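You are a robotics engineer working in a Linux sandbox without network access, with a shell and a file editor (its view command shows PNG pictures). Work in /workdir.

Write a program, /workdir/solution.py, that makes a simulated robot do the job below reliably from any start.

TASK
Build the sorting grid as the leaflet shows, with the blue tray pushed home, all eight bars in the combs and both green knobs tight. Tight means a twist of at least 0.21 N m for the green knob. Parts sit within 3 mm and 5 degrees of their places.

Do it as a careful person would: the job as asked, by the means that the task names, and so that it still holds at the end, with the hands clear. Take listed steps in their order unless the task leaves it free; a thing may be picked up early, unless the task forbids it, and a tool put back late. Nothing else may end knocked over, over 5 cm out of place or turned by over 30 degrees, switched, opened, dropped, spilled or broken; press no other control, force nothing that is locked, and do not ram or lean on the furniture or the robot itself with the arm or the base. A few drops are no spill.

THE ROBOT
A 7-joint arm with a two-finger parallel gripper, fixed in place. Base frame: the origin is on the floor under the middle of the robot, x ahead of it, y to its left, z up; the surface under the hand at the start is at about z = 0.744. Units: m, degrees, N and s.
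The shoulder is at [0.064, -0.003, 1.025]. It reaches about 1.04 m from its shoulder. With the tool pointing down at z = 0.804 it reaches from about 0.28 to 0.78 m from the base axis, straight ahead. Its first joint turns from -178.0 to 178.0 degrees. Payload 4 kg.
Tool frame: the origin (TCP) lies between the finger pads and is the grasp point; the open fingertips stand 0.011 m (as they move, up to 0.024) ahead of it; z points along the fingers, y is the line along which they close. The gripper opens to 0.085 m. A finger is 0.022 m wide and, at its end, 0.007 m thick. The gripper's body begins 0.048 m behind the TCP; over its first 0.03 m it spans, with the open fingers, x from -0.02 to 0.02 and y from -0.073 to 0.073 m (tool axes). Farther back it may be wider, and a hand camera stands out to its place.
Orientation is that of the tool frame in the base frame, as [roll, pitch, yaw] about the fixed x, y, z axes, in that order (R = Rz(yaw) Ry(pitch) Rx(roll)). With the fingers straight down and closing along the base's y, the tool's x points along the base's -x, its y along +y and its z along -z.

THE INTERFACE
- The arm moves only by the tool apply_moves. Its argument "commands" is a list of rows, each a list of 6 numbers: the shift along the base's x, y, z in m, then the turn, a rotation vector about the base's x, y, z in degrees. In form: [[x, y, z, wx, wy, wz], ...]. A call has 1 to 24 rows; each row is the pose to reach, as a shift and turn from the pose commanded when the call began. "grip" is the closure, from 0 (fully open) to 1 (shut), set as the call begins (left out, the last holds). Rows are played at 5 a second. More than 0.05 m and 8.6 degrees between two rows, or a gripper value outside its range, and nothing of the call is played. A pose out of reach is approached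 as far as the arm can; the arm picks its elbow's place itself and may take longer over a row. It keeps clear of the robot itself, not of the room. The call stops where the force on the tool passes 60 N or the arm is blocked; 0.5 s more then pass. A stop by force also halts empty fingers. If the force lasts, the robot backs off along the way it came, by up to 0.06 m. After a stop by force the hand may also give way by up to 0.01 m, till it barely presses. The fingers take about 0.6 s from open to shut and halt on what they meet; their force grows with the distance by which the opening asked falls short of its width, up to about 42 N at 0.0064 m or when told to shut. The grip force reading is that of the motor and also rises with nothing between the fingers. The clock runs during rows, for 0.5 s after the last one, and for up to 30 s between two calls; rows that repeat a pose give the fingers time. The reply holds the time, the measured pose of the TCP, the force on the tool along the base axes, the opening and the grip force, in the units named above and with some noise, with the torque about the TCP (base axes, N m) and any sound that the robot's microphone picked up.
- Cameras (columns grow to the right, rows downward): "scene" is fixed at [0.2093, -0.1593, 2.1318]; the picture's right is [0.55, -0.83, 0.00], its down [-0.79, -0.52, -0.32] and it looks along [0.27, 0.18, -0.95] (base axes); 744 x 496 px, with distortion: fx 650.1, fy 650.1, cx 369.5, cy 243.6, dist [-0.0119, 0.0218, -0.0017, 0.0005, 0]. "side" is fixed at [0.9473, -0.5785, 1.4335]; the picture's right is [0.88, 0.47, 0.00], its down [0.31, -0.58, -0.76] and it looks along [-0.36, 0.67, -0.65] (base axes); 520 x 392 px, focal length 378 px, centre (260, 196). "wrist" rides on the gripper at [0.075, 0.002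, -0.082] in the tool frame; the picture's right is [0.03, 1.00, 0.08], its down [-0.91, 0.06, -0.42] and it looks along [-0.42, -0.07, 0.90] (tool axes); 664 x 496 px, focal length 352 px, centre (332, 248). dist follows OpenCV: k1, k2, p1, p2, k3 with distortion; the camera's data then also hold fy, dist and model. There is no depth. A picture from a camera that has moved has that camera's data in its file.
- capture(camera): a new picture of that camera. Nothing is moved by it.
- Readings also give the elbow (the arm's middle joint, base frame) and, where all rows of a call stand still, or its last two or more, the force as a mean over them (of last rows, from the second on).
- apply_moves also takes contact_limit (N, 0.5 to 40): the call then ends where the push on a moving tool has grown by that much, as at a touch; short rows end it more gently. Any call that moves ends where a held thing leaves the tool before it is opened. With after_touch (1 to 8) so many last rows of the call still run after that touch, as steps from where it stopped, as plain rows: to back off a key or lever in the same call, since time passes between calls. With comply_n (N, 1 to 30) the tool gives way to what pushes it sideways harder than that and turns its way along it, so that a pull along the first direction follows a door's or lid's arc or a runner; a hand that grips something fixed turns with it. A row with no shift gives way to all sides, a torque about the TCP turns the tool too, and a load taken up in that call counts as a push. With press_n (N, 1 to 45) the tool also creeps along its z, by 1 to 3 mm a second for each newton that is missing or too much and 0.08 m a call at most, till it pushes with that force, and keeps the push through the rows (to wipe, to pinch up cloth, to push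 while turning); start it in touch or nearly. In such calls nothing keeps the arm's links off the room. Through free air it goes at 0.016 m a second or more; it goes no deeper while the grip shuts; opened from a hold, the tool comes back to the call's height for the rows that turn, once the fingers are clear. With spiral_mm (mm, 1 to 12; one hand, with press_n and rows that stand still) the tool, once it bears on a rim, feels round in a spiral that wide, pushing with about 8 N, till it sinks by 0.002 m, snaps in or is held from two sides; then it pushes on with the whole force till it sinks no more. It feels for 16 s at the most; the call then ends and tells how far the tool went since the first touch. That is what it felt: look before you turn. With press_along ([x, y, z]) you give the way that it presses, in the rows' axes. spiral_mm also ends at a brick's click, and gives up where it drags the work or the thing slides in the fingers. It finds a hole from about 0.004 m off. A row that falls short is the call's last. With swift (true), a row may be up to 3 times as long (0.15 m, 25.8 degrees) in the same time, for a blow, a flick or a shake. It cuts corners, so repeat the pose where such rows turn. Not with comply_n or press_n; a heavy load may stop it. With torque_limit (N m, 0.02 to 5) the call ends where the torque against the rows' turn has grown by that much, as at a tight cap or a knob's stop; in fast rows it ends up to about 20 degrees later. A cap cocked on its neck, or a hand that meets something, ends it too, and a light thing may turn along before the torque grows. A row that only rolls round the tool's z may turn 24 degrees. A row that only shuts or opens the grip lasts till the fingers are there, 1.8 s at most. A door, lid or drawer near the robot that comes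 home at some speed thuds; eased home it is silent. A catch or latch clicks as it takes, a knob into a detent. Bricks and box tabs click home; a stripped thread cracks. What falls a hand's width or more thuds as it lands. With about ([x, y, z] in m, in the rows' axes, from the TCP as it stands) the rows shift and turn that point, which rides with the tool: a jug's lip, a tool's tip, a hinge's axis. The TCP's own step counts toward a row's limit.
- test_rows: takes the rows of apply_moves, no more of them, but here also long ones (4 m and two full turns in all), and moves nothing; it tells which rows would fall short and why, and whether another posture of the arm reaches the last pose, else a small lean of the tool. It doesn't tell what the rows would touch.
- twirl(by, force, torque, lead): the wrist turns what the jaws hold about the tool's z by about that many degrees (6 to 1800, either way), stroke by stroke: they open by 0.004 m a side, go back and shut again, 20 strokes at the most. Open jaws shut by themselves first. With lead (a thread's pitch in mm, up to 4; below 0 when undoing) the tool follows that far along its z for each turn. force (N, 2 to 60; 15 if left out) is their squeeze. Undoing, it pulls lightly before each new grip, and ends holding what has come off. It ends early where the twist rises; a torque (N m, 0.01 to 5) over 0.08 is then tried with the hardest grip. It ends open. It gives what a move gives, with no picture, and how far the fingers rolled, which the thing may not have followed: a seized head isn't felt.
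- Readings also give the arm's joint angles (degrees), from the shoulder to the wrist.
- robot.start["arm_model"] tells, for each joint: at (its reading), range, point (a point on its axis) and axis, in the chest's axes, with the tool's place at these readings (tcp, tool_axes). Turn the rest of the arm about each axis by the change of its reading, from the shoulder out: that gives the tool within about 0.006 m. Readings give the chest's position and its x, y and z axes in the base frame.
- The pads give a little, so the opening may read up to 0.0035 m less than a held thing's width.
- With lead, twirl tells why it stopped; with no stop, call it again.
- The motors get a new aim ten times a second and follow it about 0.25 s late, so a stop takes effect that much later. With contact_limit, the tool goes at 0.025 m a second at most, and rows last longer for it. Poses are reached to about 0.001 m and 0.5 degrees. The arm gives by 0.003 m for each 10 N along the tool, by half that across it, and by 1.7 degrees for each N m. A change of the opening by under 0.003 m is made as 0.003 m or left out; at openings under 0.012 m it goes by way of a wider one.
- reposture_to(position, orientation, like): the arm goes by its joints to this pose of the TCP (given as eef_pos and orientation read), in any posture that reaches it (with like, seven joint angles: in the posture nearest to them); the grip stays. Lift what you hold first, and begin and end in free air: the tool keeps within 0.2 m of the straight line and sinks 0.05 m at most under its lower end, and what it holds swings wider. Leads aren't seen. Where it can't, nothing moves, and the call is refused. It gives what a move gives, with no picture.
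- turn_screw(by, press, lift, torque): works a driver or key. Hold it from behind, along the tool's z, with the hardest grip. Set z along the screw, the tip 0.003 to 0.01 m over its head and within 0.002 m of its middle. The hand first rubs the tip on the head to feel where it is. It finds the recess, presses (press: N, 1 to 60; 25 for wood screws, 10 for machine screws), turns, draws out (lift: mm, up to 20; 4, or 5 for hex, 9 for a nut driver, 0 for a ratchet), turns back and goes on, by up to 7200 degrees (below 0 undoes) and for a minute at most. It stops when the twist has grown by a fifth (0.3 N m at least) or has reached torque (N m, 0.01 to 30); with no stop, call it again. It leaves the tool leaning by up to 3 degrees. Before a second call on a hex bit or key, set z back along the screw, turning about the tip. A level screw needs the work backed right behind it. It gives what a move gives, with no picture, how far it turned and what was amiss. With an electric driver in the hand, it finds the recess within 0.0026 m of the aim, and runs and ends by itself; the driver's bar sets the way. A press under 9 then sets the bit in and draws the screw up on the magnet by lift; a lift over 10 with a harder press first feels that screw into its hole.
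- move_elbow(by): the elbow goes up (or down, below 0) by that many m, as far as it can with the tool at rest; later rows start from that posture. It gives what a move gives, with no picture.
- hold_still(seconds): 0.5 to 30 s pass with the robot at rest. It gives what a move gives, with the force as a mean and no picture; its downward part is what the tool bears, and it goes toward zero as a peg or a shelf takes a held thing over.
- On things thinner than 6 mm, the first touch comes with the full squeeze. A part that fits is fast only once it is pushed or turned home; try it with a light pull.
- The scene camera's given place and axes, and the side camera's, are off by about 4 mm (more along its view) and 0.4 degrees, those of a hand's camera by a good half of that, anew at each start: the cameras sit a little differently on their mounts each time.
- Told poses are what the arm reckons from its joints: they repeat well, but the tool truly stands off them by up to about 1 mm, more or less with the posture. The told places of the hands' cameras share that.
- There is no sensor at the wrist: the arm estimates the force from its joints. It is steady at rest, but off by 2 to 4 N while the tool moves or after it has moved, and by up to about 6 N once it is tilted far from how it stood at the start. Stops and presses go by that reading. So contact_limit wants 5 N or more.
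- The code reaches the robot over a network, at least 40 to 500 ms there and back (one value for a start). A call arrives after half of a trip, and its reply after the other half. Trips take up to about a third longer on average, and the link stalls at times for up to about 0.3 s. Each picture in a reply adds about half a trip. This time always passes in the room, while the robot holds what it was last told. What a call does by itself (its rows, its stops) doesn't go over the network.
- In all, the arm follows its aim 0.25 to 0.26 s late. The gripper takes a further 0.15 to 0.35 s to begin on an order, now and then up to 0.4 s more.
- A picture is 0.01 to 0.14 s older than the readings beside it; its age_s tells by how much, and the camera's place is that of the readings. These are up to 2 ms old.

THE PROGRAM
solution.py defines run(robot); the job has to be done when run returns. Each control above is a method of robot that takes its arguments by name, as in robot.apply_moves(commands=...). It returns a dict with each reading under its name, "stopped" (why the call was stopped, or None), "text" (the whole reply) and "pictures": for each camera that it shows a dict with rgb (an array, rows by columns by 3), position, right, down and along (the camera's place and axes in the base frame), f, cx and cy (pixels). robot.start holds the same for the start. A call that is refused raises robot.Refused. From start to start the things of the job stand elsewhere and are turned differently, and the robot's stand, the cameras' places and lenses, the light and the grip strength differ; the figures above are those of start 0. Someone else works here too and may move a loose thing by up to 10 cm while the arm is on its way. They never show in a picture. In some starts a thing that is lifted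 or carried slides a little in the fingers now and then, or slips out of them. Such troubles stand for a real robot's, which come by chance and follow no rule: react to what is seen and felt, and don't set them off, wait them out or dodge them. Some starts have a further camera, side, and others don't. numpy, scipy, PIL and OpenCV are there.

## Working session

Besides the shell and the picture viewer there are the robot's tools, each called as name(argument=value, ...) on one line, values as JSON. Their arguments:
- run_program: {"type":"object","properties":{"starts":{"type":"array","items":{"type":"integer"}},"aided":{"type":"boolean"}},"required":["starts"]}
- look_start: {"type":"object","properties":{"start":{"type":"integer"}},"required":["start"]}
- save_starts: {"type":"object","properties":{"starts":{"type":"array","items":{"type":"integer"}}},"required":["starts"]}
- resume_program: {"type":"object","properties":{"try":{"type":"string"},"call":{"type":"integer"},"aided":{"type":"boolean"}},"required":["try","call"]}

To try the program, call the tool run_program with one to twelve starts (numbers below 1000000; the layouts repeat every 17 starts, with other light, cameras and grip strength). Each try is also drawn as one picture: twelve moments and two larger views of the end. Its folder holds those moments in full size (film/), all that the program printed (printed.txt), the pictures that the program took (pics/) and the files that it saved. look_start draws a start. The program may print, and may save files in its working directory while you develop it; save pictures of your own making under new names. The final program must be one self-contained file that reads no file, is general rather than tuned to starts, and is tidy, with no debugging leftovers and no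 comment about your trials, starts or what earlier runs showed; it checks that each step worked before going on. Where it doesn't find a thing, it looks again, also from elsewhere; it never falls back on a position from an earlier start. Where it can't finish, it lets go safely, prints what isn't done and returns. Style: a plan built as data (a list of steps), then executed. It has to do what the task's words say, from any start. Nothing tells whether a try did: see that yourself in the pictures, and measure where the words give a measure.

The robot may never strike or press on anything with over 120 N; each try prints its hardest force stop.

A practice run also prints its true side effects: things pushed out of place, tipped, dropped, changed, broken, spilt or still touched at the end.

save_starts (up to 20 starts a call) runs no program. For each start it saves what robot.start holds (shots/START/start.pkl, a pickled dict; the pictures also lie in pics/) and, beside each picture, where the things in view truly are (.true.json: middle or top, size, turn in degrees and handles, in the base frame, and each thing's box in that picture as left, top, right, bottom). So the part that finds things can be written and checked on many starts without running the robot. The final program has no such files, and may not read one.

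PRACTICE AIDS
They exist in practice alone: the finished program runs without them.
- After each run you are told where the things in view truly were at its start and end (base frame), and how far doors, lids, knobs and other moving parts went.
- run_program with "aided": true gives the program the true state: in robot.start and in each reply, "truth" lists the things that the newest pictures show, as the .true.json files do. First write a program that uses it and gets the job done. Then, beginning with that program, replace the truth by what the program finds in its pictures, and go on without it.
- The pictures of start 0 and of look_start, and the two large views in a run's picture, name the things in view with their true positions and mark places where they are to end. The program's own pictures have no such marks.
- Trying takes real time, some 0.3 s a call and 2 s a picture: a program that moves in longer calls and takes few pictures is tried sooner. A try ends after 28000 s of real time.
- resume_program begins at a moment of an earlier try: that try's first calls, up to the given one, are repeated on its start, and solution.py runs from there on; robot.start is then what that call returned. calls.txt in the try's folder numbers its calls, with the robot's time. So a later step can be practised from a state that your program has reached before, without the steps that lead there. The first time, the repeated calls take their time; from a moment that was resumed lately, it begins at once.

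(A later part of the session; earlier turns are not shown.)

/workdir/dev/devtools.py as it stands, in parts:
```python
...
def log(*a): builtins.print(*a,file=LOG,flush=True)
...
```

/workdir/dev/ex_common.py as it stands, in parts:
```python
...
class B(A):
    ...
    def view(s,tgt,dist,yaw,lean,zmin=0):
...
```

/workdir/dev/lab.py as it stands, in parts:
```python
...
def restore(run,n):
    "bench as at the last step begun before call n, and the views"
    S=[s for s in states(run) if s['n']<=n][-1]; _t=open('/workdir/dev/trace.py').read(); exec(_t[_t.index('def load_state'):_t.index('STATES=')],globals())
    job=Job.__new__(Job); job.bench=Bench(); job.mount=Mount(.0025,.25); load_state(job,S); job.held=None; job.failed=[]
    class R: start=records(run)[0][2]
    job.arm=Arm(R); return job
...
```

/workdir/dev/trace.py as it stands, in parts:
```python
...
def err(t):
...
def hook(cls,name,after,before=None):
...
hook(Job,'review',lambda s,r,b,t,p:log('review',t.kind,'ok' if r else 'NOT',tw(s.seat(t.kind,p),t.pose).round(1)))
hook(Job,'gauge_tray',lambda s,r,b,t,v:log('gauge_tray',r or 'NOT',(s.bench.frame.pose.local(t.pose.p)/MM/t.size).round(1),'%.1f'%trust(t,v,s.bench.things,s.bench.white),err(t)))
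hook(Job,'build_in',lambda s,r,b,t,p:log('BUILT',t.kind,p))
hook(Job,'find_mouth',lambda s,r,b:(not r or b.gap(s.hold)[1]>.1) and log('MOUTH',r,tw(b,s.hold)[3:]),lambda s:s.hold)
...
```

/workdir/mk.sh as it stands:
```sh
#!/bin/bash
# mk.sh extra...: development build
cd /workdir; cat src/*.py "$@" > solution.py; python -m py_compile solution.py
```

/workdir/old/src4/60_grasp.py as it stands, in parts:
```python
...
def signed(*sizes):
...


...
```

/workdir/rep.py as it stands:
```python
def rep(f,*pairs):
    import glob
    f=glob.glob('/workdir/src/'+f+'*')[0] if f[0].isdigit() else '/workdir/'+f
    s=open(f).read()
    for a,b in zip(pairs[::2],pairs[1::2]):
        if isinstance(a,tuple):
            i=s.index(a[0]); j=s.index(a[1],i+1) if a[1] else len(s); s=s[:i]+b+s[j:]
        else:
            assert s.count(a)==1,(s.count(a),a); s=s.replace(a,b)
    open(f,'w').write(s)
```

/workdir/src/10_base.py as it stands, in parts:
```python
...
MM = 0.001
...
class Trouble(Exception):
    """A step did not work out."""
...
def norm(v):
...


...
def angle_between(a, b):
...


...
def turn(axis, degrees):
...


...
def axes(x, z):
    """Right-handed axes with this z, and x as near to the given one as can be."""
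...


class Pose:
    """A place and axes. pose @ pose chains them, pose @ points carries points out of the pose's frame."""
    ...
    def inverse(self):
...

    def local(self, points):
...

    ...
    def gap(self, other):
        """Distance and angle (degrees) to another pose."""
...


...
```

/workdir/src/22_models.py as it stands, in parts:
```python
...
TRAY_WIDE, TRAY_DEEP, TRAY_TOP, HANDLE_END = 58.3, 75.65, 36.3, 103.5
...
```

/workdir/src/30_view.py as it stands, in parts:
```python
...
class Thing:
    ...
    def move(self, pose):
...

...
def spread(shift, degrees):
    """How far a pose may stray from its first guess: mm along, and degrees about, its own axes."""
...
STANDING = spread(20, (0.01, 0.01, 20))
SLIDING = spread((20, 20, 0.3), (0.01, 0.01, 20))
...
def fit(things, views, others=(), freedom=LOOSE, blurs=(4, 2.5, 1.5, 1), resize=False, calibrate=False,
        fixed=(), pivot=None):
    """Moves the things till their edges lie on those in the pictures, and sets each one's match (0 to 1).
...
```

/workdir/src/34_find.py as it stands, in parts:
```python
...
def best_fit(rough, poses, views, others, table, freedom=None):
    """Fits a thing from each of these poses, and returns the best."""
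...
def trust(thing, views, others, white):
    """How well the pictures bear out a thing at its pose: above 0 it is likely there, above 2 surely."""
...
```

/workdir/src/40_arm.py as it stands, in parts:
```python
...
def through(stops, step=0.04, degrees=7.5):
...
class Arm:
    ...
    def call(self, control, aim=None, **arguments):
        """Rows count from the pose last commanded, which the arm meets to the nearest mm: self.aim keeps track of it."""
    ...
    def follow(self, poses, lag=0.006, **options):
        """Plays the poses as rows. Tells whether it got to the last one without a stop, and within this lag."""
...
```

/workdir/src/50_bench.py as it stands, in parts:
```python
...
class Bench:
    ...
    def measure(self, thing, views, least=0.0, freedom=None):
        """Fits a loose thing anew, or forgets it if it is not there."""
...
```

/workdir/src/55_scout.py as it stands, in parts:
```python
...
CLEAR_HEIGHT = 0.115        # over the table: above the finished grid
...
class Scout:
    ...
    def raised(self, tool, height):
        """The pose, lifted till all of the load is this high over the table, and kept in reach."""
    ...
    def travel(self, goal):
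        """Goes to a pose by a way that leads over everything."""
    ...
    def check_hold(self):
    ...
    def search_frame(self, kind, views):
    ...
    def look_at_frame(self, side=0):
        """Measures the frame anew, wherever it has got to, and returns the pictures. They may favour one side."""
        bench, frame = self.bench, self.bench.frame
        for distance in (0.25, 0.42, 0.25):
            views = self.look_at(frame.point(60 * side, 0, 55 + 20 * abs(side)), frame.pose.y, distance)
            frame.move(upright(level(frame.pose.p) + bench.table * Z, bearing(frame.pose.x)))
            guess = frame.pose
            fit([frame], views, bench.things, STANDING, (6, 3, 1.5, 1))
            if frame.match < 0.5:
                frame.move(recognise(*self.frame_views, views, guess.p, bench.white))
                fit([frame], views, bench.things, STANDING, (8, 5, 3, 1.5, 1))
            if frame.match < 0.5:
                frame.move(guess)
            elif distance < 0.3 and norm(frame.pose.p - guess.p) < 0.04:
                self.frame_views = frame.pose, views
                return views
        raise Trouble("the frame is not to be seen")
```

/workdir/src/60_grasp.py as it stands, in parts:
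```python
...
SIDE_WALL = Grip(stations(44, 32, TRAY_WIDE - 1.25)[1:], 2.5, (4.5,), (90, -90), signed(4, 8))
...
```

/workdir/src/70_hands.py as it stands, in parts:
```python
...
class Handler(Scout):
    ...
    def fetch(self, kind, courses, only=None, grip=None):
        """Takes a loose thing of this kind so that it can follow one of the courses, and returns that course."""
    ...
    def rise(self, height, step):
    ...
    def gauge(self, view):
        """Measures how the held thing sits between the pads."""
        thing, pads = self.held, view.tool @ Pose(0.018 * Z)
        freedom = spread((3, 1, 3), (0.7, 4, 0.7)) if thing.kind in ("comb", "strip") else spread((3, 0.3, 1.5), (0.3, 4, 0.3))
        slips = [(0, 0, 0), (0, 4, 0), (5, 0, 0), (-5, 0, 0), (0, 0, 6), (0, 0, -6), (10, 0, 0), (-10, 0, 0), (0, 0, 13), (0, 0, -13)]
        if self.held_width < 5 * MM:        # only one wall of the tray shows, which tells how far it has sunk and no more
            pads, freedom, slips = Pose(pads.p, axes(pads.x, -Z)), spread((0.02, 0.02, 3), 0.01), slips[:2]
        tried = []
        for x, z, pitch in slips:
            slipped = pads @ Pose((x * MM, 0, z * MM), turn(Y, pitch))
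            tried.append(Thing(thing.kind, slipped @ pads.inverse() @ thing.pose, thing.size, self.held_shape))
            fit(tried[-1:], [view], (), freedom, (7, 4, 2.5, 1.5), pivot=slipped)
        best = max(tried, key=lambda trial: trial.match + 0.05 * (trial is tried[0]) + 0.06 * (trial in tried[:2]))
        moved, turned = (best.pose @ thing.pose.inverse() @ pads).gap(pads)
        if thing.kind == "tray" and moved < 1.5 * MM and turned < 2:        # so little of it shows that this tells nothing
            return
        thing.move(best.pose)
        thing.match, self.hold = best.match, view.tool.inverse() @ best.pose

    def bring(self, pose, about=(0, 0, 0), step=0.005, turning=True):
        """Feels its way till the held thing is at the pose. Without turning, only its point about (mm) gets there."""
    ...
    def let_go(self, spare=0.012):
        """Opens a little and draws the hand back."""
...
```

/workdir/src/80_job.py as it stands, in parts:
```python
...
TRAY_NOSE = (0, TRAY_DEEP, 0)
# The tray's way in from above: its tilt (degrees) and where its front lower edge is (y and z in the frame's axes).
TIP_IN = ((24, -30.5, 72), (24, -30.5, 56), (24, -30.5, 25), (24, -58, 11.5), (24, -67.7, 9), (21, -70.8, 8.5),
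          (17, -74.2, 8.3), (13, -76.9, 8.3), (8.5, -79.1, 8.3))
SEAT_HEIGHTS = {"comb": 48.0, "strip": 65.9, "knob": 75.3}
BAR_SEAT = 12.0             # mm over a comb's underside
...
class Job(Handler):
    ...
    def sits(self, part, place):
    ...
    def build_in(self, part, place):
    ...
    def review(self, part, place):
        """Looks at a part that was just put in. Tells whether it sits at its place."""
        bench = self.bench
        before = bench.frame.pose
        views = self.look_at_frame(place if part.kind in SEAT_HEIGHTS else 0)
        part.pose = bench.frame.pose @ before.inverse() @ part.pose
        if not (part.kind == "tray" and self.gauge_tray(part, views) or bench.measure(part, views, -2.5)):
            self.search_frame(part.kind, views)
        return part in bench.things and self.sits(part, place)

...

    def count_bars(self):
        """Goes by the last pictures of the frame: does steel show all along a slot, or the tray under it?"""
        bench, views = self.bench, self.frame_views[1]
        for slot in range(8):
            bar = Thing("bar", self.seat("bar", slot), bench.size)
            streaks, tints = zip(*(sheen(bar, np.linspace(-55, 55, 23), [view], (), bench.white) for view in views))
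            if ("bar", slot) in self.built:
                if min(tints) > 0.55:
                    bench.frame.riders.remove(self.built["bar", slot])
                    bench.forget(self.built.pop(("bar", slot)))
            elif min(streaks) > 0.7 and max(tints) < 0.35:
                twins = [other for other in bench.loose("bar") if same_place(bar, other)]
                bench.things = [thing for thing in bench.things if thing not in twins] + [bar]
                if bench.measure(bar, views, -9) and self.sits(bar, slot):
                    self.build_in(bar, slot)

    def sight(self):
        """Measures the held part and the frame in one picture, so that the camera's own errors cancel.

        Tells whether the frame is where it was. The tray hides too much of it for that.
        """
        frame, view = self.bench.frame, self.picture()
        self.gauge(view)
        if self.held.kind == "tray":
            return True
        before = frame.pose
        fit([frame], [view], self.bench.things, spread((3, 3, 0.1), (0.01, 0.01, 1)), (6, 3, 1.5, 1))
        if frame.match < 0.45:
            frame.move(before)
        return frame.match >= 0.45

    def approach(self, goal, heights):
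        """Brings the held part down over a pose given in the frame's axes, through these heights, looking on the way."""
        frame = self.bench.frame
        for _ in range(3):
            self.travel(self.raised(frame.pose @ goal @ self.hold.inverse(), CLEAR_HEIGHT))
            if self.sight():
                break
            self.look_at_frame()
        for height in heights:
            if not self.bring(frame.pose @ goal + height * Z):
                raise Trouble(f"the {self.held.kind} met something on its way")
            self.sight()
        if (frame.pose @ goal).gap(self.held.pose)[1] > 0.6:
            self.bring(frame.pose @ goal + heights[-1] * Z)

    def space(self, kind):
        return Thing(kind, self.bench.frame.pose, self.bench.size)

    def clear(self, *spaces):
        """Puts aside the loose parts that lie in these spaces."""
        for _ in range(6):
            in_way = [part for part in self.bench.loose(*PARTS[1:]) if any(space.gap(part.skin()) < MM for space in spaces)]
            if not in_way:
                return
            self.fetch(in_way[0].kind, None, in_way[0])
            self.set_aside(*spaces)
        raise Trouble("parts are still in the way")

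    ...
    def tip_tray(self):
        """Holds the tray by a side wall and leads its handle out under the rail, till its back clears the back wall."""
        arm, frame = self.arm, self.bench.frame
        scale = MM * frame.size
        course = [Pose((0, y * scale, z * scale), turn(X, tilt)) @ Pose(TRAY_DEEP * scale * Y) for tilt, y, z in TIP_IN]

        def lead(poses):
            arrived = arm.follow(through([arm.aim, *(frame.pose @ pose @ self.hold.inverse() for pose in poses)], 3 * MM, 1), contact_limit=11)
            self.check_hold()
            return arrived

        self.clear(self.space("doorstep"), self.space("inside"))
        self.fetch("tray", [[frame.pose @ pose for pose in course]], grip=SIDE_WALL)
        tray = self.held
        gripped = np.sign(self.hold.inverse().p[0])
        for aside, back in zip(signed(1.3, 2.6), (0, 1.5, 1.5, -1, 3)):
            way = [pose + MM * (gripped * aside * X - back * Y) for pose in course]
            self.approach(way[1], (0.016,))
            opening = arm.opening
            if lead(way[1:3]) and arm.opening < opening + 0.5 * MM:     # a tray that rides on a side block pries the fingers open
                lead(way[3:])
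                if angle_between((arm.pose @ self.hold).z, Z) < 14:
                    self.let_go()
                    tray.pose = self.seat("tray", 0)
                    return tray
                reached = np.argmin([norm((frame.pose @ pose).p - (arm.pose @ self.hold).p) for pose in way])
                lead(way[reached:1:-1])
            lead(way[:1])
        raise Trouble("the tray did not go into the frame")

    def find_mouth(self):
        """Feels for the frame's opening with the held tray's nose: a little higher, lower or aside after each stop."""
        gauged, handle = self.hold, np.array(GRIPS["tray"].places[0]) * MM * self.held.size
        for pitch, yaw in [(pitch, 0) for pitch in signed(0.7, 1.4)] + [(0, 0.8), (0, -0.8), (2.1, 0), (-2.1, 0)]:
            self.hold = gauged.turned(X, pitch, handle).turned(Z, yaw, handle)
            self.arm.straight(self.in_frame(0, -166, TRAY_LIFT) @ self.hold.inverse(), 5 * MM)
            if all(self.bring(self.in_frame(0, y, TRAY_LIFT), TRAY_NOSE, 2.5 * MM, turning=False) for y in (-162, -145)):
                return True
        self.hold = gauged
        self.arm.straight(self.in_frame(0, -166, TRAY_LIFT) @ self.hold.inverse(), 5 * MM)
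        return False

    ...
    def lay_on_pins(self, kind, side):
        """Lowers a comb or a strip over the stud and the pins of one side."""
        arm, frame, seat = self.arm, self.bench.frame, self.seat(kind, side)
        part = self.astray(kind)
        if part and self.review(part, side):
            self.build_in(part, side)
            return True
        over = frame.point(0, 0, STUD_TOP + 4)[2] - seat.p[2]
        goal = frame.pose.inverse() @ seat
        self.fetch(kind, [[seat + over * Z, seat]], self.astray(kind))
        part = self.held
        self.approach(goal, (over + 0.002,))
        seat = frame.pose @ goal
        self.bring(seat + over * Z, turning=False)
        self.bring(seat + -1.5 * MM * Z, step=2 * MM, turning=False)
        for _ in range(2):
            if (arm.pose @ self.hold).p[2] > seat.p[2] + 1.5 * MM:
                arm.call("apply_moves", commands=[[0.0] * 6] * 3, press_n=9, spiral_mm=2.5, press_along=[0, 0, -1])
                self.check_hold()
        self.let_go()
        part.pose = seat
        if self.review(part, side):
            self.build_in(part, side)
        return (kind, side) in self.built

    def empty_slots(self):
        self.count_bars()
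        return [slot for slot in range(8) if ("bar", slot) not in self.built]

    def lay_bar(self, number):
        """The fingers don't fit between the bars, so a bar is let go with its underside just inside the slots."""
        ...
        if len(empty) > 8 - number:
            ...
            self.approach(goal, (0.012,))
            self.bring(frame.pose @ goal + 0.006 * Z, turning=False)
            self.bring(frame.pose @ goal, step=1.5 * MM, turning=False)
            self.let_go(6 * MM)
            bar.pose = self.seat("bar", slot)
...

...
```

View /workdir/v/a.png

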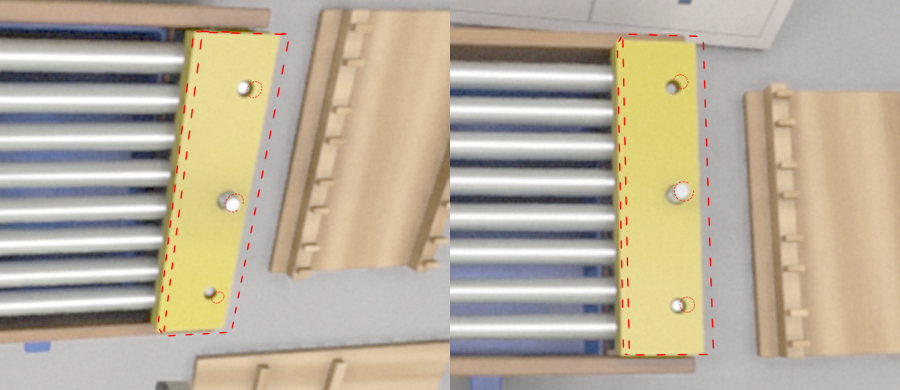

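```bash
cd /workdir && cp -r src old/src5 && python - <<'E'
from rep import rep
rep('80',
("# The tray's way in from above","SEAT_HEIGHTS ="),
'''# The tray's way in from above: its tilt and roll (degrees), and the middle of its front lower edge in the frame's axes.
# One front corner goes in first and is set against its side block, which lines up the other.
TIP_IN = ((24, 6, -4.5, -30.5, 78), (24, 6, -4.5, -30.5, 62), (24, 6, -4.5, -30.5, 46), (24, 6, 3.2, -30.5, 46),
          (24, 0, 3.2, -30.5, 37), (24, 0, 0, -30.5, 25), (24, 0, 0, -58, 11.5), (24, 0, 0, -67.7, 9),
          (21, 0, 0, -70.8, 8.5), (17, 0, 0, -74.2, 8.3), (13, 0, 0, -76.9, 8.3), (8.5, 0, 0, -79.1, 8.3))
PLAY = {"tray": spread((0.3, 10, 0.05), (0.01, 0.01, 0.2)), "comb": spread(1, (0.01, 0.5, 0.4)), "strip": spread(1, (0.01, 0.5, 0.4))}
''',
("        views = self.look_at_frame(place if","    def count_bars"),
'''        views = self.look_at_frame(place if part.kind == "knob" else 0)
        part.pose = bench.frame.pose @ before.inverse() @ part.pose
        if not (part.kind in PLAY and self.gauge_in_frame(part, place, views) or bench.measure(part, views, -2.5)):
            self.search_frame(part.kind, views)
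        return part in bench.things and self.sits(part, place)

    def gauge_in_frame(self, part, place, views):
        """Fits a part within the play that the frame leaves it, if the pictures bear that out."""
        bench, seat = self.bench, self.seat(part.kind, place)
        out = min(seat.local(part.pose.p)[1], 0)
        shifts = {min(out + shift * MM, 0) for shift in signed(6, 13, 22, 35)} if part.kind == "tray" else {0}
        found = best_fit(part, [seat + shift * seat.y for shift in shifts], views, bench.things, bench.table, PLAY[part.kind])
        found.trust = trust(found, views, [thing for thing in bench.things if thing is not part], bench.white)
        shown = found.trust > 1 if part.kind == "tray" else found.trust > -2.5 and found.match > 0.55
        if shown:
            part.pose = found.pose
        return shown

''',
("        before = frame.pose\n        fit([frame], [view]","    def space"),
'''        before = frame.pose
        fit([frame], [view], self.bench.things, spread((1, 1, 0.1), (0.01, 0.01, 0.3)), (2.5, 1.5, 1))
        there = frame.match > 0.45 and norm(frame.pose.p - before.p) < 2.5 * MM
        if not there:
            frame.move(before)
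        return there

    def approach(self, goal, heights):
        """Brings the held part down over a pose given in the frame's axes, through these heights, looking on the way."""
        frame = self.bench.frame
        self.travel(self.raised(frame.pose @ goal @ self.hold.inverse(), CLEAR_HEIGHT))
        if not self.sight():
            self.look_at_frame()
            self.travel(self.raised(frame.pose @ goal @ self.hold.inverse(), CLEAR_HEIGHT))
            self.sight()
        for height in heights:
            if not any(self.bring(frame.pose @ goal + height * Z) for _ in range(2)):
                raise Trouble(f"the {self.held.kind} met something on its way")
            self.sight()
        if (frame.pose @ goal).gap(self.held.pose)[1] > 0.6:
            self.bring(frame.pose @ goal + heights[-1] * Z)

    def lower(self, pose, start):
        """Lowers the held part from this height to the pose, or till it bears on something. Tells the height left."""
        self.bring(pose + start * Z, turning=False)
        for _ in range(2):          # the force reading alone may have caused a first stop
            self.bring(pose, step=1.7 * MM, turning=False)
            left = (self.arm.pose @ self.hold).p[2] - pose.p[2]
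            if left < 0.3 * start:
                break
        return left

''',
("        scale = MM * frame.size\n        course = [Pose((0, y","    def find_mouth"),
'''        scale, before = MM * frame.size, frame.pose
        courses = [[before @ Pose(np.array([low * x, y, z]) * scale, turn(X, tilt) @ turn(Y, low * roll)) @ Pose(TRAY_DEEP * scale * Y)
                    for tilt, roll, x, y, z in TIP_IN] for low in (1, -1)]

        def lead(poses):
            arrived = arm.follow(through([arm.aim, *(frame.pose @ pose @ self.hold.inverse() for pose in poses)], 3 * MM, 1), contact_limit=13)
            self.check_hold()
            return arrived

        self.clear(self.space("doorstep"), self.space("inside"))
        way = [before.inverse() @ pose for pose in self.fetch("tray", courses, grip=SIDE_WALL)]
        tray = self.held
        self.approach(way[1], (0.016,))
        if all(lead(leg) for leg in (way[1:3], way[3:4], way[4:6])):
            lead(way[6:])
        if angle_between((arm.pose @ self.hold).z, Z) > 14:
            reached = np.argmin([norm((frame.pose @ pose).p - (arm.pose @ self.hold).p) for pose in way])
            lead(way[reached:4:-1])
            lead(way[:1])
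            raise Trouble("the tray did not go into the frame")
        self.let_go()
        tray.pose = self.seat("tray", 0)
        return tray

''',
("        self.approach(goal, (over + 0.002,))\n        seat = frame.pose @ goal\n        self.bring(seat + over * Z, turning=False)\n        self.bring(seat + -1.5","    def empty_slots"),
'''        if not self.thread_on(goal, over):
            self.look_at_frame()
            if not self.thread_on(goal, over):
                raise Trouble(f"the {kind} did not go over the stud")
        self.let_go()
        part.pose = frame.pose @ goal
        if self.review(part, side):
            self.build_in(part, side)
        return (kind, side) in self.built

    def thread_on(self, goal, over):
        """Tells whether the held part went over the stud and bears on something; if not, it is lifted again."""
        arm = self.arm
        self.approach(goal, (over + 0.002,))
        seat = self.bench.frame.pose @ goal
        self.lower(seat + -4 * MM * Z, over + 4 * MM)
        for _ in range(2):
            if (arm.pose @ self.hold).p[2] > seat.p[2] + 1.5 * MM:
                arm.call("apply_moves", commands=[[0.0] * 6] * 3, press_n=9, spiral_mm=2.5, press_along=[0, 0, -1])
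                self.check_hold()
        threaded = -3 * MM < (arm.pose @ self.hold).p[2] - seat.p[2] < over - 8 * MM
        if not threaded:
            self.rise(over + 0.01, 0.01)
        return threaded

''',
"        arm, frame, seat = self.arm, self.bench.frame, self.seat(kind, side)","        frame, seat = self.bench.frame, self.seat(kind, side)",
'''            self.bring(frame.pose @ goal + 0.006 * Z, turning=False)
            self.bring(frame.pose @ goal, step=1.5 * MM, turning=False)
''','''            self.lower(frame.pose @ goal, 0.006)
''',
'''        seat = frame.pose @ goal
        self.bring(seat + over * Z, turning=False)
        self.bring(seat + 3 * MM * Z, step=1.5 * MM, turning=False)
''','''        self.lower(frame.pose @ goal + 3 * MM * Z, over - 3 * MM)
''')
rep('55',"fit([frame], views, bench.things, STANDING, (6, 3, 1.5, 1))","fit([frame], views, bench.things, SLIDING, (6, 3, 1.5, 1))",
"fit([frame], views, bench.things, STANDING, (8, 5, 3, 1.5, 1))","fit([frame], views, bench.things, SLIDING, (8, 5, 3, 1.5, 1))")
rep('70','''        if self.held_width < 5 * MM:        # only one wall of the tray shows, which tells how far it has sunk and no more''',
'''        if thing.kind == "tray":        # so little of it shows that this tells how far it has sunk and no more''',
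'''        moved, turned = (best.pose @ thing.pose.inverse() @ pads).gap(pads)
        if thing.kind == "tray" and moved < 1.5 * MM and turned < 2:        # so little of it shows that this tells nothing
            return
        thing.move(best.pose)
        thing.match, self.hold = best.match, view.tool.inverse() @ best.pose
''','''        if thing.kind != "tray" or norm(best.pose.p - thing.pose.p) > 1.5 * MM:
            thing.move(best.pose)
            thing.match, self.hold = best.match, view.tool.inverse() @ best.pose
''')
rep('dev/trace.py',("hook(Job,'gauge_tray'","hook(Job,'build_in'"),"hook(Job,'gauge_in_frame',lambda s,r,b,t,p,v:log('gauge_in',r or 'NOT','%.1f'%trust(t,v,s.bench.things,s.bench.white),err(t)))\nhook(Job,'thread_on',lambda s,r,b,*a:r or log('THREAD FAILED'))\n")
E
grep -n "self.opening\b" src/40_arm.py | head -3; cat src/60_grasp.py | sed -n 1,148p; grep -h 'slipped out' runs/*/log.txt | sort | uniq -c; grep -l 'slipped out' runs/*/log.txt | wc -l
```

```text
54:        self.opening = reply["grip_width"]
110:            part, opening = poses[:24], self.opening
113:            if "held thing" in (self.stopped or "") and (opening < 2.2 * MM or self.opening > 0.7 * opening) and false_alarms < 3:


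# ---------------------------------------------------------------------------- choosing a grasp

def stations(y, z, *shifts):
    return tuple((x, y, z) for x in signed(*shifts))


# How the pads take a thing, in its own axes: the places for their middle, the width between them and how far under
# that middle the fingertips may reach (mm); and the tool's yaws, its rolls and its skews (degrees).
Grip = collections.namedtuple("Grip", "places width depths yaws rolls skews", defaults=((0, 180), signed(4, 8, 15), ()))
GRIPS = {
    "tray": Grip(stations(-92, 22), 15.5, (12, 3), (90, -90)),
    "comb": Grip(stations(7.6, 10, 17, 34, 50), 37, (8, 1)),
    "strip": Grip(stations(7.5, 6, 17, 34, 50), 37, (4, 2)),
    "knob": Grip(stations(0, 15), 30.5, (7, 2), range(0, 360, 36), (0,)),
    "bar": Grip(stations(0, 0, 10, 20, 32, 45, 60), 11.7, (4.3, 3.3, 2.4), skews=signed(20, 35, 48)[1:]),
}
SIDE_WALL = Grip(stations(44, 32, TRAY_WIDE - 1.25)[1:], 2.5, (4.5,), (90, -90), signed(4, 8))
# swivel: closing the fingers only turns the thing, for a better grasp afterwards.
Grasp = collections.namedtuple("Grasp", "tool hold opening width swivel cost")
TOO_COSTLY = 26


def cheapest(pairs):
    return min(pairs, key=lambda pair: pair[0], default=(0, None))[1]


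def pinch(pitch, depth, width):
    """The tool's pose in a frame with x along the thing and z down, whose origin is the middle of the pads' touch."""
    slope, low = np.tan(np.radians(abs(pitch))) + 1e-9, -np.sign(pitch)
    middle = (min(depth / slope, 22 * MM * np.hypot(1, slope) - depth * slope) - depth * slope) / 2
    return Pose((low * middle, 0, depth), turn(Y, pitch)) @ Pose((-low * 11 * MM, 0, -tip_ahead(width)))


@functools.lru_cache(None)
def grasp_options(grip):
    """Rows of cost, place, yaw, pitch, roll and skew, the plainest first."""
    leans = [(roll, 0) for roll in grip.rolls] + [(0, skew) for skew in grip.skews]
    options = itertools.product(grip.places, grip.yaws, signed(7, 14, 21, 28, 35, 42), leans)
    return sorted(((abs(place[0]) - grip.places[0][0]) / 10 + abs(pitch) / 7 + abs(roll) / 3 + (skew and 9 + abs(skew) / 10),
                   place, yaw, pitch, roll, skew) for place, yaw, pitch, (roll, skew) in options)


class Planner:
    """Finds grasps that the arm reaches and that touch nothing else, at the thing and where it is to go."""

    def __init__(self, arm, bench):
        self.arm, self.bench = arm, bench

    def course_for(self, thing, hold, opening, courses, spare=1):
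        """Of these lists of poses for a held thing, the one that suits the arm best; None if it can follow none."""
        points, found = self.bench.obstacles(courses[0][-1].p, 0.3, [thing], wood=False), []
        for course in courses:
            tools = [pose @ hold.inverse() for pose in course]
            postures = [self.arm.posture(tool, spare) for tool in tools]
            if any(joints is None for joints in postures) or thing.kind == "knob" and angle_between(hold.z, -Z) > 4:
                continue
            spins = np.array(postures)[:, 6]
            if np.abs(np.diff(spins)).max() < 120 and all(whole_hand(tool, opening).gap(points) > -MM for tool in tools):
                found.append((np.abs(spins).max() + np.ptp(spins) + 30 * angle_between(course[-1].z, Z), course))
        return cheapest(found)

    def grasp(self, thing, courses, avoid=(), grip=None):
        """The best grasp, if there is a fair one. avoid lists tool poses that have failed."""
        grip, scale, best, least = grip or GRIPS[thing.kind], MM * thing.size, None, TOO_COSTLY
        points, width = self.bench.obstacles(thing.middle(), 0.3, [thing]), grip.width * scale
        if thing.kind == "strip":
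            points = points[(np.abs((points - thing.middle()) @ thing.pose.R)[:, :2] > np.array([74, 21]) * scale).any(1)]

        def touch(place, yaw):
            return Pose(np.array(place) * scale, axes(heading(yaw), -Z))

        @functools.lru_cache(None)
        def swivel_cost(place, yaw, skew):
            poses = (thing.pose.turned(Z, -skew * share, touch(place, yaw).p) + 2 * MM * Z for share in (0.5, 1))
            return sum(9 * ramp(thing.at(pose).gap(points), MM, -2 * MM) for pose in poses)

        @functools.lru_cache(None)
        def onward_cost(place, yaw, pitch):
            return self.onward_cost(thing, (touch(place, yaw) @ pinch(pitch, grip.depths[0] * scale, width)).inverse(), width, courses)

        for plain, place, yaw, pitch, roll, skew in grasp_options(grip):
            if plain >= least:
                break
            plain += skew and swivel_cost(place, yaw, skew)
            lined_up = thing.pose @ touch(place, yaw) @ Pose(R=turn(Z, skew) @ turn(X, roll))
            across = (width + 22 * MM * abs(heading(skew)[1])) / heading(skew)[0]
            for rank, depth in enumerate(grip.depths):
                pads = pinch(pitch, depth * scale, width)
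                tool, cost = lined_up @ pads, plain + 1.5 * rank
                joints = self.arm.posture(tool) if cost < least else None
                if joints is None or self.arm.posture(tool + 0.04 * Z) is None:
                    break
                squeeze, opening = min((self.squeeze(tool, across + spare, width, points) + extra, across + spare)
                                       for spare, extra in ((14 * MM, 0), (7 * MM, 0.8)))
                cost += squeeze + abs(joints[6]) / 180 + 4 * sum(norm(tool.p - other.p) < 0.012 and tool.gap(other)[1] < 25 for other in avoid)
                if cost < least and not skew:
                    cost += onward_cost(place, yaw, pitch)
                if cost < least:
                    best, least = Grasp(tool, (touch(place, yaw) @ pads).inverse(), opening, width, bool(skew), cost), cost
        return best

    def onward_cost(self, thing, hold, opening, courses):
        """High if the thing would have to be put down and taken anew; lowest if the camera ends facing outwards."""
        if not courses:
            return 0
        course = self.course_for(thing, hold, opening, courses, 3)
        if course is None:
            return 10
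        return abs(self.arm.posture(course[-1] @ hold.inverse())[6]) / (60 if thing.kind == "tray" else 200)

    def shove(self, thing):
        """A pose for the shut fingers and a shift that slide a long part lengthwise to where it can be taken, if any."""
        points, start, found = self.bench.obstacles(thing.middle(), 0.45, [thing]), thing.pose, []
        for distance, end in itertools.product((0.04, 0.07, 0.1), (1, -1)):
            way = end * unit(level(start.x))
            slid = [thing.at(start + (share * distance * way + MM * Z)) for share in (0, 0.5, 1)]
            gaps = [stage.gap(points, MM) for stage in slid]
            if min(gaps) < gaps[0] - 1.5 * MM or not self.bench.on_table(slid[-1]):
                continue
            tool = self.shoving_pose(thing, distance * way, points)
            thing.pose = start + distance * way
            grasp = tool and self.grasp(thing, None)
            thing.pose = start
            if grasp and not grasp.swivel:
                found.append((grasp.cost + 60 * distance, (tool, (distance + 0.007) * way)))
        return cheapest(found)

    def shoving_pose(self, thing, shift, points):
        behind = Pose(thing.middle() - (thing.boxes()[:, 0].max() + 0.018) * unit(shift), axes(shift, -Z))
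        for roll, pitch, aside, yaw in itertools.product(signed(12, 24), signed(20), signed(4, 7), (0, 180)):
            tool = behind @ Pose(aside * MM * Y, turn(X, roll) @ turn(Y, pitch) @ turn(Z, yaw)) @ Pose(-tip_ahead(0) * Z)
            tool += (thing.corners()[:, 2].min() + 2 * MM - whole_hand(tool, SHUT).corners()[:, 2].min()) * Z
            stages = [tool + share * shift for share in np.linspace(0, 1, 5)]
            if all(self.arm.posture(pose + 0.04 * Z) is not None and self.squeeze(pose, SHUT, SHUT, points) < 5 for pose in stages):
                return tool
        return None

    def squeeze(self, tool, opening, width, points):
        """The cost of how close the open hand comes to other things."""
        if min(whole_hand(tool, w).corners()[:, 2].min() for w in (opening, width)) < self.bench.table + 0.6 * MM:
            return 99
        low, reach = points[:, 2] < tool.p[2] + 0.015, 0.04 + opening / 2
        near = points[low & (np.abs(points[:, 0] - tool.p[0]) < reach) & (np.abs(points[:, 1] - tool.p[1]) < reach)]
        gap = whole_hand(tool + 1.5 * MM * Z, opening).gap(near, 3 * MM) / MM
        high = -1 if gap < -2.5 else whole_hand(tool, opening).gap(points[~low], 10 * MM) / MM
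        return 99 if high < 0 else (3 - gap) ** 2 * 0.6 + (10 - high) * 0.4
      1 PRINT Skipping a picture: the knob slipped out of the fingers
      3 PRINT Trouble: the bar slipped out of the fingers
      3 PRINT Trouble: the comb slipped out of the fingers
      2 PRINT Trouble: the frame slipped out of the fingers
      3 PRINT Trouble: the strip slipped out of the fingers
      2 PRINT Trouble: the tray slipped out of the fingers
9
```

```bash
cd /workdir && ./mk.sh dev/devtools.py dev/trace.py
```

```text
(no output)
```

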